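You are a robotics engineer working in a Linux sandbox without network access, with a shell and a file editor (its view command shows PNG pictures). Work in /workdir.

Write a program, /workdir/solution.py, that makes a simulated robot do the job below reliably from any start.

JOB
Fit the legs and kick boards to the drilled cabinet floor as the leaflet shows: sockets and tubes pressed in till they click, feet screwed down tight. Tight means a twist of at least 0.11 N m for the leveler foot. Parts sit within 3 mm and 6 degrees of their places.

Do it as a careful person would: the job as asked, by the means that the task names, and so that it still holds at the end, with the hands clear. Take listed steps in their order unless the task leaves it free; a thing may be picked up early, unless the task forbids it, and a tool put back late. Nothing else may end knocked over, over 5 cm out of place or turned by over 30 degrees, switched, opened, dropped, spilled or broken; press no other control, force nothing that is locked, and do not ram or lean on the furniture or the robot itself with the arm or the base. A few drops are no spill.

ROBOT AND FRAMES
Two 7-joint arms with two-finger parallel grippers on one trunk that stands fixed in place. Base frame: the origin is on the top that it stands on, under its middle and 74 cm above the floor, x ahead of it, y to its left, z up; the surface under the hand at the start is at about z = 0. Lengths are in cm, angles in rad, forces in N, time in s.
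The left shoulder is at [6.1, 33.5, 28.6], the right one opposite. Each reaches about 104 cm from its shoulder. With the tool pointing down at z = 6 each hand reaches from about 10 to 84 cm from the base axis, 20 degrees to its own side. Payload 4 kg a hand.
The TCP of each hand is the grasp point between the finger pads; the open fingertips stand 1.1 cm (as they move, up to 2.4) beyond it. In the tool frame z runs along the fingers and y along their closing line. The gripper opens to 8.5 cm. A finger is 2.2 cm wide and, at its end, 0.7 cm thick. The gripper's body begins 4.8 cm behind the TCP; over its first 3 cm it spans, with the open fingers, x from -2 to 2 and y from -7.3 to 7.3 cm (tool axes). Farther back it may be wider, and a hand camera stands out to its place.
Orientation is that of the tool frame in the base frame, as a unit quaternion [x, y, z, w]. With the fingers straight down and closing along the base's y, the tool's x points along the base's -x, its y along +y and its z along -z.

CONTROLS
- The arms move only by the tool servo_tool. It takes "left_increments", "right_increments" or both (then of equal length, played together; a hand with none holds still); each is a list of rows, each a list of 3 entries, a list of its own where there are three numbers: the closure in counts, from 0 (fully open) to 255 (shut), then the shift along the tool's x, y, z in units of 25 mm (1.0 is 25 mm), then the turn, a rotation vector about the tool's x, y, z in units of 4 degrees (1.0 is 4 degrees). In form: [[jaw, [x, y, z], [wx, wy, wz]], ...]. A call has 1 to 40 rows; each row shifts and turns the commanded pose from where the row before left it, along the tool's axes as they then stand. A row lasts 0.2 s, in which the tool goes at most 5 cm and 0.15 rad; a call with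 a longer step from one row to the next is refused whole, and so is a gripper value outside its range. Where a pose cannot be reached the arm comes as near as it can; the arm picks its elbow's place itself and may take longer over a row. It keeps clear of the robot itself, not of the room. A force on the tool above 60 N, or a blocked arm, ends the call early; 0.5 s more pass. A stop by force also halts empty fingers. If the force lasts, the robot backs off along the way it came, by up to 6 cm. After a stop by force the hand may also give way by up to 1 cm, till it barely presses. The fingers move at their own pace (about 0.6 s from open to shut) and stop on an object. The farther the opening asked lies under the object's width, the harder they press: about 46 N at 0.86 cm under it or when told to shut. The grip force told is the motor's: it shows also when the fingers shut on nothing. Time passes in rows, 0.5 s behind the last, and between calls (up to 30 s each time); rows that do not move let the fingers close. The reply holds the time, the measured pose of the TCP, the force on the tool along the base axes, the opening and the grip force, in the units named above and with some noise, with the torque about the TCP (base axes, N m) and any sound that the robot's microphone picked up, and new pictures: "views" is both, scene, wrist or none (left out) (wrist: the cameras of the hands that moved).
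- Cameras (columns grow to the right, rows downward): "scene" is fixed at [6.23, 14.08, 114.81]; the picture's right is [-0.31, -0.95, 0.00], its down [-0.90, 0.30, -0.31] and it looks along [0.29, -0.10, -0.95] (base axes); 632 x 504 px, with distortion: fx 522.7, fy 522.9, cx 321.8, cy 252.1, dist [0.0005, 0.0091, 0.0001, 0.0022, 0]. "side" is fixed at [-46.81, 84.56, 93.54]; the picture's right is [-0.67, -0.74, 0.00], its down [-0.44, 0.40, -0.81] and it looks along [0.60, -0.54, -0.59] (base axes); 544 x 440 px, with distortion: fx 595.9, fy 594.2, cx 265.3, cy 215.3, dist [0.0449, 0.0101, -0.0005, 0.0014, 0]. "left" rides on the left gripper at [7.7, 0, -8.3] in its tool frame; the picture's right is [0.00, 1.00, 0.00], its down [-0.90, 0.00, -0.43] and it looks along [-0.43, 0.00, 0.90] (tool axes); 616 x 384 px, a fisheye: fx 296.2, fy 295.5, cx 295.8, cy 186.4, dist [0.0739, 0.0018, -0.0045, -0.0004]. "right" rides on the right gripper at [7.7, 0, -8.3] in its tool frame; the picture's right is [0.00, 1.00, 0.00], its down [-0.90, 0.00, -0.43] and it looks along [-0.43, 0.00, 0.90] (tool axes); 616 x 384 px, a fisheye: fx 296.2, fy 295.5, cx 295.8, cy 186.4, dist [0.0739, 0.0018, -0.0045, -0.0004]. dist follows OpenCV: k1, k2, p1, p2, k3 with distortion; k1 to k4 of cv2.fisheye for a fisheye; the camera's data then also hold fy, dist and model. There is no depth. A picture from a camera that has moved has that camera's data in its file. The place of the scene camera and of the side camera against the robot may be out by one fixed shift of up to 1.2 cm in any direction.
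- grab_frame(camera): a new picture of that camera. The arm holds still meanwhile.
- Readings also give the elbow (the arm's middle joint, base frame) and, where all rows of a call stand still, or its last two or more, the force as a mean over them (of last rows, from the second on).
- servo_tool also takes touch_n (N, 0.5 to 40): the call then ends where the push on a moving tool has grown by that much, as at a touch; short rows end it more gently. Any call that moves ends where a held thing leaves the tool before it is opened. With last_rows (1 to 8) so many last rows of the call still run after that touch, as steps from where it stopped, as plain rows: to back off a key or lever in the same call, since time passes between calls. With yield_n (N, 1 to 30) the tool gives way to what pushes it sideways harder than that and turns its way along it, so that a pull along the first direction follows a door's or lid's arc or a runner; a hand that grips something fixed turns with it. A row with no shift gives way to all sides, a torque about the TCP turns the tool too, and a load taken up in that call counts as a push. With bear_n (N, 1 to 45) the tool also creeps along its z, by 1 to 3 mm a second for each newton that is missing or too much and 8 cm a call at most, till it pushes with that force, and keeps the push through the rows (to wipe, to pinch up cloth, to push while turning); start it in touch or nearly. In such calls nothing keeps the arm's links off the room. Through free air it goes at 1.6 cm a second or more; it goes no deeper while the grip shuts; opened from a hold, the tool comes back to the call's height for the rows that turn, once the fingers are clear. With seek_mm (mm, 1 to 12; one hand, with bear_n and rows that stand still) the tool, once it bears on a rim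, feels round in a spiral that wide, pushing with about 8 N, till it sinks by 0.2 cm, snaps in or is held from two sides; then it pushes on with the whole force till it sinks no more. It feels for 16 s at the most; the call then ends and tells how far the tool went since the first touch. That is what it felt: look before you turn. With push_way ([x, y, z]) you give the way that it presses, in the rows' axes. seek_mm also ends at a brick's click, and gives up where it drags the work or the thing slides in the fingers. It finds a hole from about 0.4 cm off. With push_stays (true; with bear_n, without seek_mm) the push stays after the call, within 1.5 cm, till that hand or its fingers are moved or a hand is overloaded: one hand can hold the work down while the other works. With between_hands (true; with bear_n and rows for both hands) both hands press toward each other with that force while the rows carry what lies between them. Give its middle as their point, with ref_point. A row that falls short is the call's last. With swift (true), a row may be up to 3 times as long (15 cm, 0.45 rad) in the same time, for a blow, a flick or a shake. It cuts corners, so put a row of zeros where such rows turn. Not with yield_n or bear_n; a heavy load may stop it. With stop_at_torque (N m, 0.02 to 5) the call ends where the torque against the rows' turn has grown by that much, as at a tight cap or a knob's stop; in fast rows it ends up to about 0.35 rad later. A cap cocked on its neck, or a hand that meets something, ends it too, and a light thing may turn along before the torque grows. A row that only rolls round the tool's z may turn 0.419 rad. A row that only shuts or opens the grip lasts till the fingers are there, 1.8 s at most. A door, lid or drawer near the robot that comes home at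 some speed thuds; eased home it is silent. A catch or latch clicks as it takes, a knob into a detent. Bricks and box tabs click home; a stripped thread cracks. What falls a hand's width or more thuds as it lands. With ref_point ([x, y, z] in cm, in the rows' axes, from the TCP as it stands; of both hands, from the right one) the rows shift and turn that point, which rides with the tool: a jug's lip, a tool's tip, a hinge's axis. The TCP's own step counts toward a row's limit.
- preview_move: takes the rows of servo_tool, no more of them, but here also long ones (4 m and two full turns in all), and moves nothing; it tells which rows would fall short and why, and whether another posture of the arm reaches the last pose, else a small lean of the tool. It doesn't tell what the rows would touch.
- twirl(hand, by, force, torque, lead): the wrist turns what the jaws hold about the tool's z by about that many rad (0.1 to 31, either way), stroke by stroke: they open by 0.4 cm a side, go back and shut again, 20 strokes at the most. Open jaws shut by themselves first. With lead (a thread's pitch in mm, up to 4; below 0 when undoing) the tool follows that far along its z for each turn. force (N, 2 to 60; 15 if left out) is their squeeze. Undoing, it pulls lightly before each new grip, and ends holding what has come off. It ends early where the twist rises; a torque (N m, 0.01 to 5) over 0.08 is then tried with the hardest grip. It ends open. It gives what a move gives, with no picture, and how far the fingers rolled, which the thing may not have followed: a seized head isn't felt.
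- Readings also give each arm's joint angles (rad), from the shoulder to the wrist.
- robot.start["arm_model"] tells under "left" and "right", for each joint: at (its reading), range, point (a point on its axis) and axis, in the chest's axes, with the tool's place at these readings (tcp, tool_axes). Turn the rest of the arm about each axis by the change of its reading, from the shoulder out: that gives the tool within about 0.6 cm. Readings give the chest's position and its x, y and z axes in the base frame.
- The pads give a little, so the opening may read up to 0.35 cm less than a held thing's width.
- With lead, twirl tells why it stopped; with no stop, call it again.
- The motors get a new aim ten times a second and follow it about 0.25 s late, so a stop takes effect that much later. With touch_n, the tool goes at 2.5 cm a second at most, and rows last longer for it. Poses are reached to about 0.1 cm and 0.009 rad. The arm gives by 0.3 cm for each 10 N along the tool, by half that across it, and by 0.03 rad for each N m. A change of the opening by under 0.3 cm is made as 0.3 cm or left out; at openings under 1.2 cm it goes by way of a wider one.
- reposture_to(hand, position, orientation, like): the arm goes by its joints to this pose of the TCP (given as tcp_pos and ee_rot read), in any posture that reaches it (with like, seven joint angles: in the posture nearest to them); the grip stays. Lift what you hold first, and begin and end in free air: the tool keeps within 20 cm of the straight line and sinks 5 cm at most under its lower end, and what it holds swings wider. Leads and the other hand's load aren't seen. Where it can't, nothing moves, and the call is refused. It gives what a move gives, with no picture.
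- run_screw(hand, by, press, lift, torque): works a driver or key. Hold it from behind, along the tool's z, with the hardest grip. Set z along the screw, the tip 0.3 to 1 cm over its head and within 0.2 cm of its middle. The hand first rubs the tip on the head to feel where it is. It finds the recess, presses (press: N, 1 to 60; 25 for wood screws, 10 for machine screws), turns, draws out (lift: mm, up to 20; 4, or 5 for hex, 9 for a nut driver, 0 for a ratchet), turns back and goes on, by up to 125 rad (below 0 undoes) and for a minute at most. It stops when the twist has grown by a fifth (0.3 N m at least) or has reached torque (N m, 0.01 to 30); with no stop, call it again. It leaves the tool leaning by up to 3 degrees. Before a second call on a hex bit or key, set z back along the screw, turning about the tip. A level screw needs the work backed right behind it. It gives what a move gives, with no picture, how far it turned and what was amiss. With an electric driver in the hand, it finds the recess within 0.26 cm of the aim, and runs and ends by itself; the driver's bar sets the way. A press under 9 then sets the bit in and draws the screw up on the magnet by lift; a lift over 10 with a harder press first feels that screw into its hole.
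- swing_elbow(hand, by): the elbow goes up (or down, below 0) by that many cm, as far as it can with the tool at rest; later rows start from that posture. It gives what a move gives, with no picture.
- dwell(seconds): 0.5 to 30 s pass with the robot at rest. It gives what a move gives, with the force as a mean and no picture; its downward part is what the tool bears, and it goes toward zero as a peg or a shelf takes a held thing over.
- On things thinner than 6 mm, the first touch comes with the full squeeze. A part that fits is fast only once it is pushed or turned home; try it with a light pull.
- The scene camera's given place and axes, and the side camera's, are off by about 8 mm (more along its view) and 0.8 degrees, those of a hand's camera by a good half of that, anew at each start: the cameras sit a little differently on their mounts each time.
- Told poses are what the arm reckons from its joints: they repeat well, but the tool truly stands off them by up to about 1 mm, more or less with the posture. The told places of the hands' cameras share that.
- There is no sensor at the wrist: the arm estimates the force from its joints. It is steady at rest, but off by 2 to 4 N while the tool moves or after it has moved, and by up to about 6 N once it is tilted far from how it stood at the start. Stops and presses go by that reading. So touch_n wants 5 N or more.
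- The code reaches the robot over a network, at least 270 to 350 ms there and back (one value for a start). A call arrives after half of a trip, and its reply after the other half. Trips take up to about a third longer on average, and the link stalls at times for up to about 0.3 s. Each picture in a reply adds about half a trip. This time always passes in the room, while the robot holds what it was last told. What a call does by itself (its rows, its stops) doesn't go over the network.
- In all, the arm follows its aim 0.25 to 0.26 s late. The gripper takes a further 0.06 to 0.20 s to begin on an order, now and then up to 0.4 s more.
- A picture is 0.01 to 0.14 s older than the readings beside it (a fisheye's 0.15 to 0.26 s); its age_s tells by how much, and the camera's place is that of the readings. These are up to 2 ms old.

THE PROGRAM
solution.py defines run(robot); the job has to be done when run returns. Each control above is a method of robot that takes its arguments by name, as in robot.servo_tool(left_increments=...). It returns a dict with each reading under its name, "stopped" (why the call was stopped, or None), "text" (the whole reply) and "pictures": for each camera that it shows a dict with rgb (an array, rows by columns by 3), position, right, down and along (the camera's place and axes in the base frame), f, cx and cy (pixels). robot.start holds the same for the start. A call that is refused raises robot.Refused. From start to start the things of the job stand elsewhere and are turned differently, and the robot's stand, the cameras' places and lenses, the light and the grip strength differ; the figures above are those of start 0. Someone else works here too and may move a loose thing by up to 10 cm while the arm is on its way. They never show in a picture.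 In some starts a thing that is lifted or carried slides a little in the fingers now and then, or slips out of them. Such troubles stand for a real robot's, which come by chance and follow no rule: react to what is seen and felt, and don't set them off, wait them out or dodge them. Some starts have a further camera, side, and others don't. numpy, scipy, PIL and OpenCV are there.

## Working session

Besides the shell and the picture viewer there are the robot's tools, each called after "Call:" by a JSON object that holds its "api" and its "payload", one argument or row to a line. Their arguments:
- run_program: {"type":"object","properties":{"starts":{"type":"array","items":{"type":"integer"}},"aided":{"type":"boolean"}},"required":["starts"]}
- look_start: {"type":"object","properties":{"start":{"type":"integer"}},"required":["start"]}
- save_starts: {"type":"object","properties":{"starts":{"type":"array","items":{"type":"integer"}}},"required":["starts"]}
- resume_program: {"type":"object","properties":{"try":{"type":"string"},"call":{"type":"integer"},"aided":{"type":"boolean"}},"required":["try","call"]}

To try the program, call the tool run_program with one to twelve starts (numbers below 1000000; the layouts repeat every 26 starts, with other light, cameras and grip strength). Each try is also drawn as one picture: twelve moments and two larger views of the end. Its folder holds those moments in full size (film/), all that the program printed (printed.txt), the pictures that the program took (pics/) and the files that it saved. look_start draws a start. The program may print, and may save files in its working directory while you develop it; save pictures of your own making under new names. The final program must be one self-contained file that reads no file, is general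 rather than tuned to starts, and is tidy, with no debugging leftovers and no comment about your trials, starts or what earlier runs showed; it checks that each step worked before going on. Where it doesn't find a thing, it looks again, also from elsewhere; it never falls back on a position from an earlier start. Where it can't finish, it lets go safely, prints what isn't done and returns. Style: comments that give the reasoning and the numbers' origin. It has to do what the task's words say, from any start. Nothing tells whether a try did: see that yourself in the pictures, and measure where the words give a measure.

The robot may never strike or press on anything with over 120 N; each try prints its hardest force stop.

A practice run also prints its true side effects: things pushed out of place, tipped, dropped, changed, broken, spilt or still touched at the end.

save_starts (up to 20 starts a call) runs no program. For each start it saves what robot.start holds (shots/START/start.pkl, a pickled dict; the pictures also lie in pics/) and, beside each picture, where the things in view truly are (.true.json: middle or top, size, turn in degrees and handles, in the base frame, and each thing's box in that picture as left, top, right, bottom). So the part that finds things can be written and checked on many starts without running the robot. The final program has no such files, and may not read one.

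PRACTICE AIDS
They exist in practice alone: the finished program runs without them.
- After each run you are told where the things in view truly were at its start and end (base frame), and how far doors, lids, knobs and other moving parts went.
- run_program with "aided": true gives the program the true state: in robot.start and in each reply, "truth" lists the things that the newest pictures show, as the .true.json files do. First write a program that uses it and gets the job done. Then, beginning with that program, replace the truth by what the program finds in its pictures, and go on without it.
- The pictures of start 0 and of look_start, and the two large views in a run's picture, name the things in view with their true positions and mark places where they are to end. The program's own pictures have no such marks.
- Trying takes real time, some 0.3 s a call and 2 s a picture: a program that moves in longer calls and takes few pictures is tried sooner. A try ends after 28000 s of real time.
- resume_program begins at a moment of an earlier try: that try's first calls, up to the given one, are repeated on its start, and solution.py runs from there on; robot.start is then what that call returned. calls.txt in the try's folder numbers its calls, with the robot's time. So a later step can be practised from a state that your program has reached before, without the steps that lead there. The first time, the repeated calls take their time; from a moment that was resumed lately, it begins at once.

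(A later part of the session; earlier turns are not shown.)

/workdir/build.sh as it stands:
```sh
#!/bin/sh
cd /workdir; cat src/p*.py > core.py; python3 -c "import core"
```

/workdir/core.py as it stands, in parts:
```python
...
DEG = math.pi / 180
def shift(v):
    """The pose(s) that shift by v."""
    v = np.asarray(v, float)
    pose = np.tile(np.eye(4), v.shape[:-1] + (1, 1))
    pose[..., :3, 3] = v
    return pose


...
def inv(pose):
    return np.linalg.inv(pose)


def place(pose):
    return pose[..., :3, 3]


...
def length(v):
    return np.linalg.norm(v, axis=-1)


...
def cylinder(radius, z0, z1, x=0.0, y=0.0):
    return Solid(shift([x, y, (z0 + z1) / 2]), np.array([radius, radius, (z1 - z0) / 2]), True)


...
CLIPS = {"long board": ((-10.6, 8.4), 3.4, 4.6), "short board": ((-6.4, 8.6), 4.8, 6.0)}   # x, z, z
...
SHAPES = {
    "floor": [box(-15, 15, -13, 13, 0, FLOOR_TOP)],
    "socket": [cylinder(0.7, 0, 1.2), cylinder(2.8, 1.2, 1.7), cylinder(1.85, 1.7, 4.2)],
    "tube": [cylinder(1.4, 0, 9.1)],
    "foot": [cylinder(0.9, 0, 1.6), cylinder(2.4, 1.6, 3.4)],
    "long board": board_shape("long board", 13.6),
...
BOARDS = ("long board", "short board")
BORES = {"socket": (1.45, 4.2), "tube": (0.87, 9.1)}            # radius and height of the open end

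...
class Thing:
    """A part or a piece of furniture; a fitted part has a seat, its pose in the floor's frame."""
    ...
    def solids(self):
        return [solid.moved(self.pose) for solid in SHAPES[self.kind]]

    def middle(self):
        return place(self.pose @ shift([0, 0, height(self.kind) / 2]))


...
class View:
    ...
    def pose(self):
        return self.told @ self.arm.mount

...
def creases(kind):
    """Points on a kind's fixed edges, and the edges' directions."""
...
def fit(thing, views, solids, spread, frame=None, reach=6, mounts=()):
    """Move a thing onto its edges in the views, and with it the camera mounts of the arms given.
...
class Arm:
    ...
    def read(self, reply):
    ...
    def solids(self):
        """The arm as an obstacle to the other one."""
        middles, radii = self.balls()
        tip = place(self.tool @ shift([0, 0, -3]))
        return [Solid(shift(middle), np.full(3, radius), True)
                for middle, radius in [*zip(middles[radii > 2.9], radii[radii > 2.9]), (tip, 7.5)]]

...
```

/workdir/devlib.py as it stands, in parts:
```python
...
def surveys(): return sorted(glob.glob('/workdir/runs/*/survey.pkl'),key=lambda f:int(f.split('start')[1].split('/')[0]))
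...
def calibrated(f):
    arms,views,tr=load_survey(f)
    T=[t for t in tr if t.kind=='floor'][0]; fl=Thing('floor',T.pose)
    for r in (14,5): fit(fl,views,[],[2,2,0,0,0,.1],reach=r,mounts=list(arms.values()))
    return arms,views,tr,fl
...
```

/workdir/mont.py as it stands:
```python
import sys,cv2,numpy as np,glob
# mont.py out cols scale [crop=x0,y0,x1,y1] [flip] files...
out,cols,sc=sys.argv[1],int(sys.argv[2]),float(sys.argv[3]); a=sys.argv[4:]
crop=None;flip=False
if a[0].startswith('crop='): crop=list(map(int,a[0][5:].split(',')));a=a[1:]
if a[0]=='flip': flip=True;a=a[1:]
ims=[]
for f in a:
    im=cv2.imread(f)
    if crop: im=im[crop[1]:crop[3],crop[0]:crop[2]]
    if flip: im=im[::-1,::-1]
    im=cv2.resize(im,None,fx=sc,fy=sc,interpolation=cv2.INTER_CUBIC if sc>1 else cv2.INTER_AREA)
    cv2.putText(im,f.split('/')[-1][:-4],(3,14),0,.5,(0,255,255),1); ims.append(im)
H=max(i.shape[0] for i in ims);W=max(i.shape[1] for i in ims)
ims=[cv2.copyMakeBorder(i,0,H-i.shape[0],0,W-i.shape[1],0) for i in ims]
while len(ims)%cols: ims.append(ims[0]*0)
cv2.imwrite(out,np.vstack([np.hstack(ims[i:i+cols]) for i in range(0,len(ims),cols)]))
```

View /workdir/v/a.png

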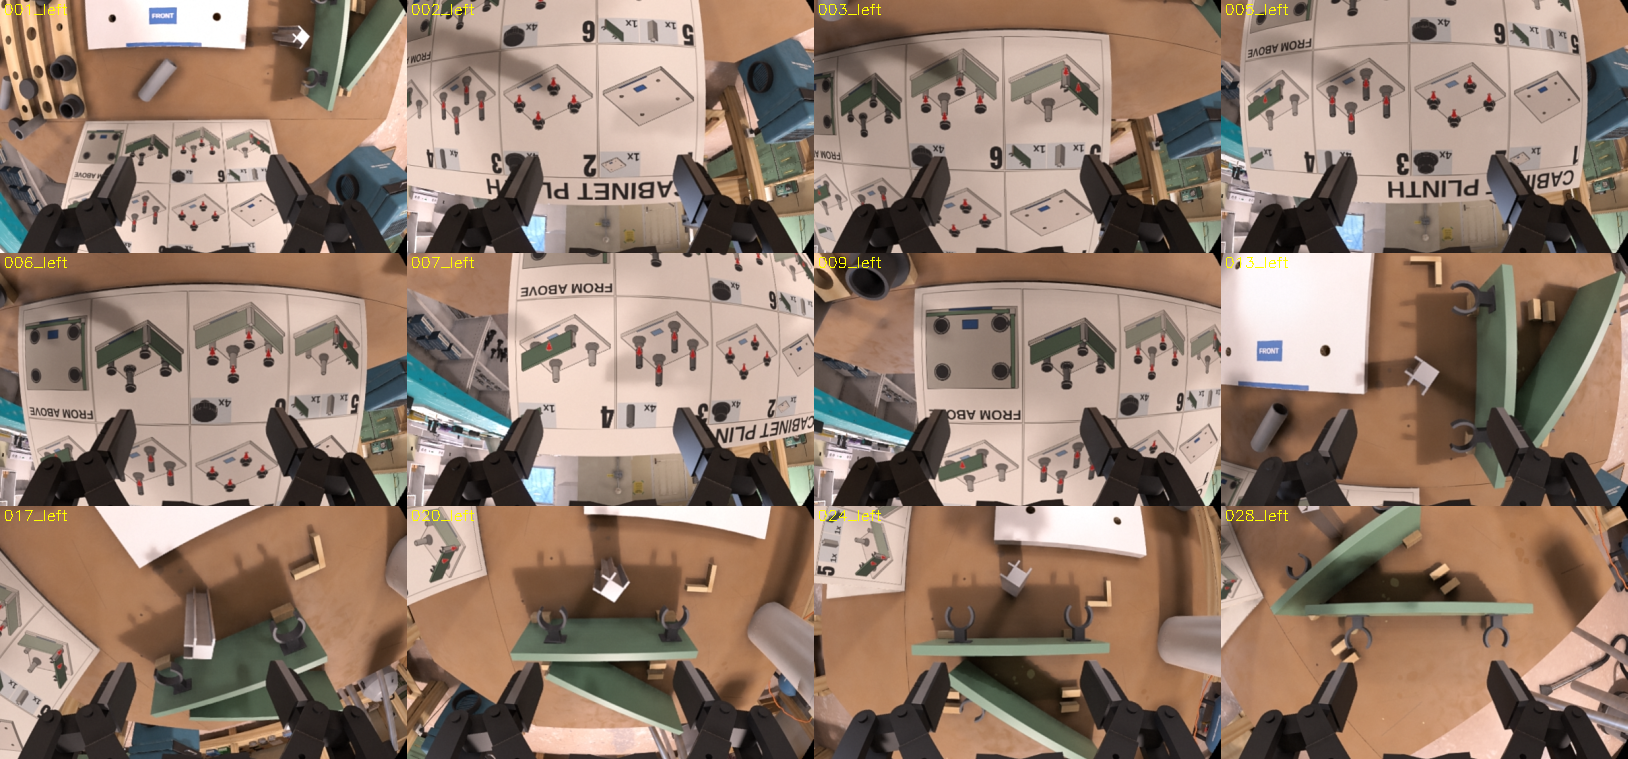

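```bash
cd /workdir && python3 - <<'E'
s=open('src/p1_shapes.py').read()
s=s.replace("cylinder(2.8, 1.2, 1.7), cylinder(1.85, 1.7, 4.2)","cylinder(2.8, 1.2, 1.6), cylinder(1.88, 1.6, 4.2)")
s=s.replace("[cylinder(0.9, 0, 1.6), cylinder(2.4, 1.6, 3.4)]","[cylinder(0.9, 0, 2.0), cylinder(2.4, 2.0, 3.4)]")
s=s.replace('{"socket": (1.45, 4.2), "tube": (0.87, 9.1)}','{"socket": (1.5, 4.2), "tube": (1.02, 9.1)}')
open('src/p1_shapes.py','w').write(s)
E
./build.sh; cat > /tmp/t6.py <<'E'
from devlib import *
import core
sets=[calibrated(f) for f in surveys()]
for k in BOARDS: SHAPES[k]=SHAPES[k][:1]
creases.cache_clear()
boards=[]
for arms,views,tr,fl in sets:
    for t in tr:
        if t.kind in BOARDS:
            sol=[s for u in tr if u is not t for s in u.solids()]
            vs=[v for v in views if length(place(v.pose)-t.middle())<55]
            p0=t.pose; s=fit(t,vs,sol,[.5,.5,0,0,0,.03],reach=4)
            boards.append((t,vs,sol+t.solids(),place(inv(p0)@t.pose),s))
for k in BOARDS: print(k,np.median([b[3] for b in boards if b[0].kind==k],0),np.mean([b[4] for b in boards if b[0].kind==k]))
orig=core.creases
def ring(ri,ro):
    a=np.linspace(-215,35,14)*DEG; c=np.c_[np.cos(a),np.sin(a),0*a]; keep=np.abs(a/DEG+90)>30
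    P=np.vstack([c*ri,(c*ro)[keep]]); W=np.cross(Z,np.vstack([c,c[keep]]))
    core.creases=lambda kind:(P,W) if kind=='ring' else orig(kind)
SHAPES['ring']=[cylinder(.01,0,.01)]
for ri,ro in ((1.4,1.75),(1.45,1.8),(1.5,1.8),(1.5,1.9),(1.55,1.9),(1.45,1.9),(1.6,1.95)):
    ring(ri,ro); res={}
    for t,vs,sol,_,_ in boards:
        along,z0,z1=CLIPS[t.kind]
        for x in along:
            r=Thing('ring',t.pose@shift([x,3.95,z1])); s=fit(r,vs,sol,[.3,.3,.5,0,0,0],reach=3)
            if s>.25: res.setdefault((t.kind,x),[]).append([*place(inv(t.pose)@r.pose),s])
    print(ri,ro,*[(k[1],np.median(v,0),len(v)) for k,v in res.items()])
E
python3 /tmp/t6.py | sed 's/array//g'; python3 mont.py v/a.png 2 3 crop=120,120,400,290 runs/003_start0/pics/0{20,24}_left.png; python3 mont.py v/b.png 2 3 crop=330,110,610,280 runs/003_start0/pics/0{17,28}_left.png; python3 -c "
import cv2,numpy as np
cv2.imwrite('v/a.png',np.vstack([cv2.imread('v/a.png'),cv2.imread('v/b.png')]))"
```

```text
long board [ 0.01  0.02 -0.  ] 0.7450540203157222
short board [ 0.01  0.06 -0.  ] 0.7602831525649252
1.4 1.75 (-10.6, ([-10.63,   3.92,   4.68,   0.58]), 26) (8.4, ([8.33, 3.87, 4.68, 0.54]), 26) (-6.4, ([-6.42,  3.92,  6.04,  0.57]), 26) (8.6, ([8.63, 3.91, 5.85, 0.54]), 26)
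1.45 1.8 (-10.6, ([-10.65,   3.92,   4.64,   0.61]), 26) (8.4, ([8.33, 3.91, 4.66, 0.55]), 26) (-6.4, ([-6.38,  3.91,  6.08,  0.61]), 26) (8.6, ([8.59, 3.91, 5.97, 0.56]), 26)
1.5 1.8 (-10.6, ([-10.66,   3.93,   4.63,   0.59]), 26) (8.4, ([8.33, 3.92, 4.62, 0.53]), 26) (-6.4, ([-6.36,  3.9 ,  6.18,  0.62]), 26) (8.6, ([8.57, 3.9 , 6.07, 0.55]), 26)
1.5 1.9 (-10.6, ([-10.62,   3.91,   4.61,   0.55]), 26) (8.4, ([8.35, 3.93, 4.6 , 0.52]), 26) (-6.4, ([-6.35,  3.92,  5.94,  0.58]), 26) (8.6, ([8.59, 3.92, 5.91, 0.54]), 26)
1.55 1.9 (-10.6, ([-10.62,   3.92,   4.58,   0.52]), 26) (8.4, ([8.36, 3.97, 4.54, 0.51]), 26) (-6.4, ([-6.33,  3.87,  6.1 ,  0.56]), 26) (8.6, ([8.62, 3.91, 5.97, 0.53]), 26)
1.45 1.9 (-10.6, ([-10.61,   3.91,   4.6 ,   0.58]), 26) (8.4, ([8.33, 3.91, 4.66, 0.55]), 26) (-6.4, ([-6.36,  3.92,  5.95,  0.57]), 26) (8.6, ([8.63, 3.9 , 5.78, 0.56]), 26)
1.6 1.95 (-10.6, ([-10.55,   3.88,   4.65,   0.52]), 26) (8.4, ([8.42, 3.93, 4.6 , 0.51]), 26) (-6.4, ([-6.3 ,  3.9 ,  6.03,  0.53]), 26) (8.6, ([8.68, 3.87, 6.04, 0.54]), 26)
```

View /workdir/v/a.png

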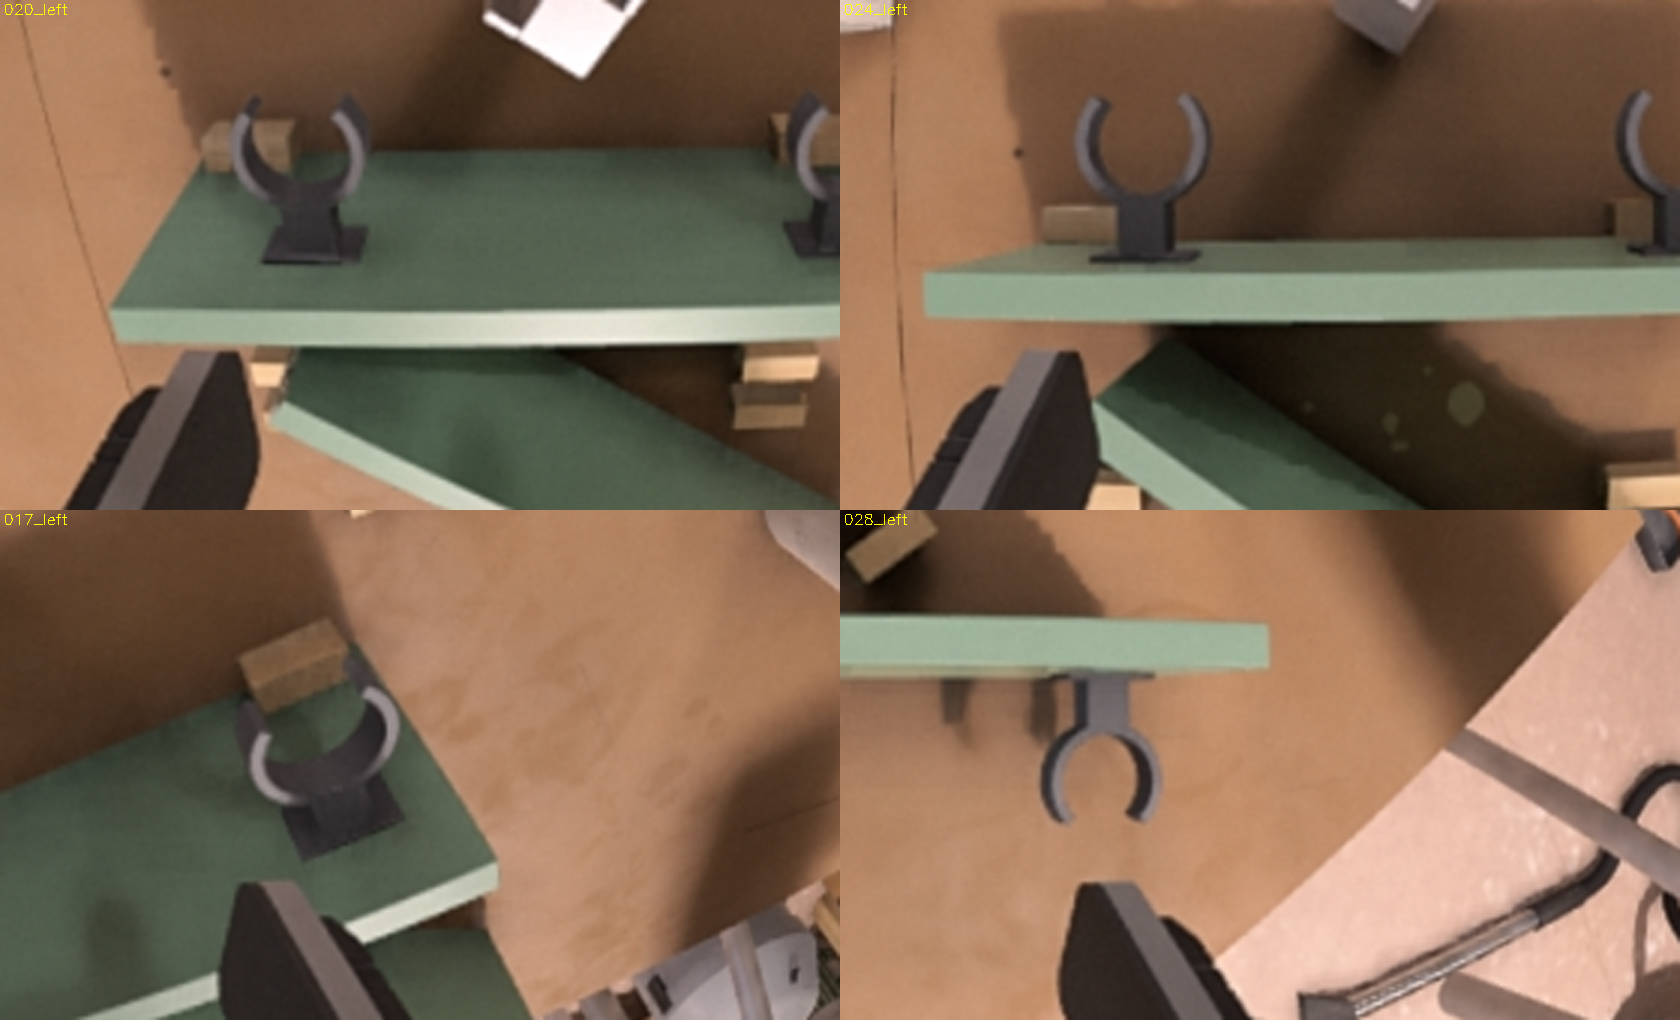

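```bash
cd /workdir && ls && cat build.sh && wc -l src/*.py && cat src/p0_head.py src/p1_shapes.py
```

```text
__pycache__
build.sh
cam.py
collect.py
core.py
devlib.py
kin.py
layouts.py
mont.py
pics
rect.py
runs
shots
solution.py
src
start0
survey.py
survey2.py
v
xlib.py
#!/bin/sh
cd /workdir; cat src/p*.py > core.py; python3 -c "import core"
   15 src/p0_head.py
  232 src/p1_shapes.py
  118 src/p2_arm.py
  285 src/p3_vision.py
  215 src/p4_motion.py
  865 total
"""Fit legs and kick boards to a drilled cabinet floor with a two-armed robot.

The leaflet's order is kept: sockets, tubes, long board, corner connector, short board, feet.
Lengths are in cm, angles in rad, forces in N; poses are 4 x 4 matrices in the base frame.
"""
import functools
import itertools
import math
from collections import namedtuple

import cv2
import numpy as np
from scipy.sparse.csgraph import dijkstra
from scipy.spatial.transform import Rotation


# ======================================================================== poses and solids

X, Y, Z = np.eye(3)
DEG = math.pi / 180


def shift(v):
    """The pose(s) that shift by v."""
    v = np.asarray(v, float)
    pose = np.tile(np.eye(4), v.shape[:-1] + (1, 1))
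    pose[..., :3, 3] = v
    return pose


def turn(axis, angle):
    """The pose(s) that turn about a unit axis through the origin."""
    k = np.cross(np.eye(3), axis)
    angle = np.asarray(angle, float)[..., None, None]
    pose = np.tile(np.eye(4), angle.shape[:-2] + (1, 1))
    pose[..., :3, :3] += np.sin(angle) * k + (1 - np.cos(angle)) * (k @ k)
    return pose


def twist(shift_and_rotvec):
    """The pose of a shift and a rotation vector."""
    pose = shift(shift_and_rotvec[:3])
    pose[:3, :3] = Rotation.from_rotvec(shift_and_rotvec[3:]).as_matrix()
    return pose


def flat(x, y, yaw, z=0.0):
    return shift([x, y, z]) @ turn(Z, yaw)


def inv(pose):
    return np.linalg.inv(pose)


def place(pose):
    return pose[..., :3, 3]


def heading(pose):
    return math.atan2(pose[1, 0], pose[0, 0])


def carry(pose, points):
    """Points (n x 3) under a pose or under each of several."""
    return np.asarray(points) @ np.swapaxes(pose[..., :3, :3], -1, -2) + pose[..., None, :3, 3]


def length(v):
    return np.linalg.norm(v, axis=-1)


def unit(v):
    return v / np.maximum(length(v), 1e-9)[..., None]


def apart(a, b):
    """Distance and angle between two poses."""
    return length(place(a) - place(b)), Rotation.from_matrix(a[:3, :3].T @ b[:3, :3]).magnitude()


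def between(a, b, share):
    """The pose at that share of the straight way from a to b."""
    rotvec = Rotation.from_matrix(a[:3, :3].T @ b[:3, :3]).as_rotvec()
    return shift(share * (place(b) - place(a))) @ a @ twist([0, 0, 0, *(share * rotvec)])


class Solid(namedtuple("Solid", "pose half round")):
    """A box or (round) a cylinder along its z, by its middle and half sizes."""

    def moved(self, pose):
        return Solid(pose @ self.pose, self.half, self.round)

    def grown(self, by):
        return Solid(self.pose, self.half + by, self.round)

    def distance(self, points):
        """Signed distance of points from the surface."""
        local = np.abs((points - place(self.pose)) @ self.pose[:3, :3])
        if self.round:
            over = np.stack([np.hypot(local[:, 0], local[:, 1]), local[:, 2]], 1) - self.half[1:]
        else:
            over = local - self.half
        return length(np.maximum(over, 0)) + np.minimum(over.max(1), 0)

    def hides(self, eye, points):
        """Which points the solid hides from the eye."""
        o = (eye - place(self.pose)) @ self.pose[:3, :3]
        d = (points - eye) @ self.pose[:3, :3] + 1e-9
        a, b = (-self.half - o) / d, (self.half - o) / d
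        enter, leave = np.minimum(a, b).max(1), np.maximum(a, b).min(1)
        if self.round:
            dd = d[:, 0] ** 2 + d[:, 1] ** 2
            middle = -(d[:, :2] @ o[:2]) / dd
            chord = np.sqrt(np.maximum(middle ** 2 - (o[:2] @ o[:2] - self.half[0] ** 2) / dd, 0))
            enter, leave = np.maximum(enter, middle - chord), np.minimum(leave, middle + chord)
        return (enter < leave) & (enter < 1) & (leave > 0)

    def pieces(self):
        """The solid cut into pieces that are short enough to look straight in a fisheye picture."""
        counts = np.ceil(self.half / 5).astype(int)
        if self.round:
            counts[:2] = 1
        half = self.half / counts
        return [Solid(self.pose @ shift((2 * np.array(index) + 1) * half - self.half), half, self.round)
                for index in np.ndindex(*counts)]

    def corners(self):
        """Points whose hull is the solid."""
        if self.round:
            around = np.arange(16) * math.pi / 8
            local = [(math.cos(a), math.sin(a), z) for z in (-1, 1) for a in around]
        else:
            local = list(itertools.product((-1, 1), repeat=3))
        return carry(self.pose, local * self.half)


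def box(x0, x1, y0, y1, z0, z1):
    low, high = np.array([x0, y0, z0], float), np.array([x1, y1, z1], float)
    return Solid(shift((low + high) / 2), np.abs(high - low) / 2, False)


def cylinder(radius, z0, z1, x=0.0, y=0.0):
    return Solid(shift([x, y, (z0 + z1) / 2]), np.array([radius, radius, (z1 - z0) / 2]), True)


def gaps(points, radii, solids, far=3.0):
    """The least gap, up to `far`, between each set of balls (n x m x 3) and the solids."""
    points, radii = points.reshape(-1, 3), np.broadcast_to(radii, points.shape[:-1])
    count, radii = radii.shape, radii.ravel()
    gap = np.full(len(points), far)
    x, y, low = points[:, 0].copy(), points[:, 1].copy(), points[:, 2] - radii - far
    for solid in solids:
        extent = np.abs(solid.pose[:3, :3]) @ solid.half
        middle = place(solid.pose)
        near = np.flatnonzero(low < middle[2] + extent[2])
        near = near[np.abs(y[near] - middle[1]) < extent[1] + far + radii[near]]
        near = near[np.abs(x[near] - middle[0]) < extent[0] + far + radii[near]]
        if len(near):
            gap[near] = np.minimum(gap[near], solid.distance(points[near]) - radii[near])
    return gap.reshape(count).min(-1)


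# ======================================================================== the kit and the bench
# Sizes were measured in calibrated hand-camera pictures and by touch. Each part's origin lies in
# the middle of the end that goes down, with z up as the part is fitted.

FLOOR_TOP = 1.8
HOLES = [(-9.5, -7.5), (9.5, -7.5), (-9.5, 7.5), (9.5, 7.5)]    # the front is the floor's -y side
CLIP_OUT = 3.95                      # from a board's middle plane to the axes of its clips
CLIPS = {"long board": ((-10.6, 8.4), 3.4, 4.6), "short board": ((-6.4, 8.6), 4.8, 6.0)}   # x, z, z


def board_shape(kind, half_length):
    along, z0, z1 = CLIPS[kind]
    return ([box(-half_length, half_length, -0.6, 0.6, 0, 9)]
            + [box(x - 0.75, x + 0.75, 0.6, CLIP_OUT - 1.7, z0, z1) for x in along]
            + [cylinder(1.85, z0, z1, x, CLIP_OUT) for x in along])


SHAPES = {
    "floor": [box(-15, 15, -13, 13, 0, FLOOR_TOP)],
    "socket": [cylinder(0.7, 0, 1.2), cylinder(2.8, 1.2, 1.6), cylinder(1.88, 1.6, 4.2)],
    "tube": [cylinder(1.4, 0, 9.1)],
    "foot": [cylinder(0.9, 0, 2.0), cylinder(2.4, 2.0, 3.4)],
    "long board": board_shape("long board", 13.6),
    "short board": board_shape("short board", 11.6),
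    # A square core with two channels, open toward +x and +y, between fins.
    "connector": [box(-0.9, 0.9, -0.9, 0.9, 0, 9),
                  box(0.9, 1.7, -0.9, -0.7, 0, 9), box(0.9, 1.7, 0.7, 0.9, 0, 9),
                  box(-0.9, -0.7, 0.9, 1.7, 0, 9), box(0.7, 0.9, 0.9, 1.7, 0, 9)],
    "racks": [box(-16, 16, y - 2.25, y + 2.25, 0, top) for y, top in ((8, 1.4), (0, 1.4), (-7.5, 1.8))],
    # The leaflet leans back from its lower edge (the origin) on a stand behind it.
    "leaflet": [box(0, 31.2, -21, 21, -0.1, 0.1).moved(turn(Y, -60 * DEG)), box(0, 17, -21, 21, 0, 0.2)],
}
ROUND = ("socket", "tube", "foot")
BOARDS = ("long board", "short board")
BORES = {"socket": (1.5, 4.2), "tube": (1.02, 9.1)}            # radius and height of the open end

# The places in the floor's frame, as the leaflet's view from above has them.
CORNER = (HOLES[0][0] - CLIP_OUT, HOLES[0][1] - CLIP_OUT)
SEATS = {
    "socket": [shift([x, y, 0.6]) for x, y in HOLES],
    "tube": [shift([x, y, 2.3]) for x, y in HOLES],
    "foot": [shift([x, y, 9.8]) for x, y in HOLES],
    "long board": [flat(1.1, CORNER[1], 0, FLOOR_TOP)],
    "short board": [flat(CORNER[0], 1.1, -math.pi / 2, FLOOR_TOP)],
    "connector": [flat(*CORNER, 0, FLOOR_TOP)],
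}

# The robot's camera post (foot, plate, leaning pole) and the two columns that carry the arms.
POST = [cylinder(5.3, 0, 7), cylinder(4, 7, 11), box(-13, 8, -3.2, 3.2, 9, 13),
        cylinder(2.4, 0, 100).moved(shift([0, 0, 11]) @ turn(Y, -15.5 * DEG))]
COLUMNS = {side: [cylinder(4.9, 0, 28, 6, y), box(-1, 6, y - 3.6, y + 3.6, 0, 9)]
           for side, y in (("left", 33), ("right", -33))}


class Thing:
    """A part or a piece of furniture; a fitted part has a seat, its pose in the floor's frame."""

    def __init__(self, kind, pose):
        self.kind, self.pose, self.seat = kind, pose, None

    def solids(self):
        return [solid.moved(self.pose) for solid in SHAPES[self.kind]]

    def middle(self):
        return place(self.pose @ shift([0, 0, height(self.kind) / 2]))


def height(kind):
    return max(solid.pose[2, 3] + solid.half[2] for solid in SHAPES[kind])


def balls(kind):
    """Small balls all over a part, to check its way while it is carried."""
    points = []
    for solid in SHAPES[kind]:
        steps = [np.linspace(-h, h, 2 + int(h)) for h in solid.half]
        if solid.round:
            around = np.arange(8) * math.pi / 4
            local = [(solid.half[0] * math.cos(a), solid.half[0] * math.sin(a), z)
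                     for a in around for z in steps[2]]
        else:
            local = list(itertools.product(*steps))
        points.append(carry(solid.pose, local))
    return np.vstack(points)
```

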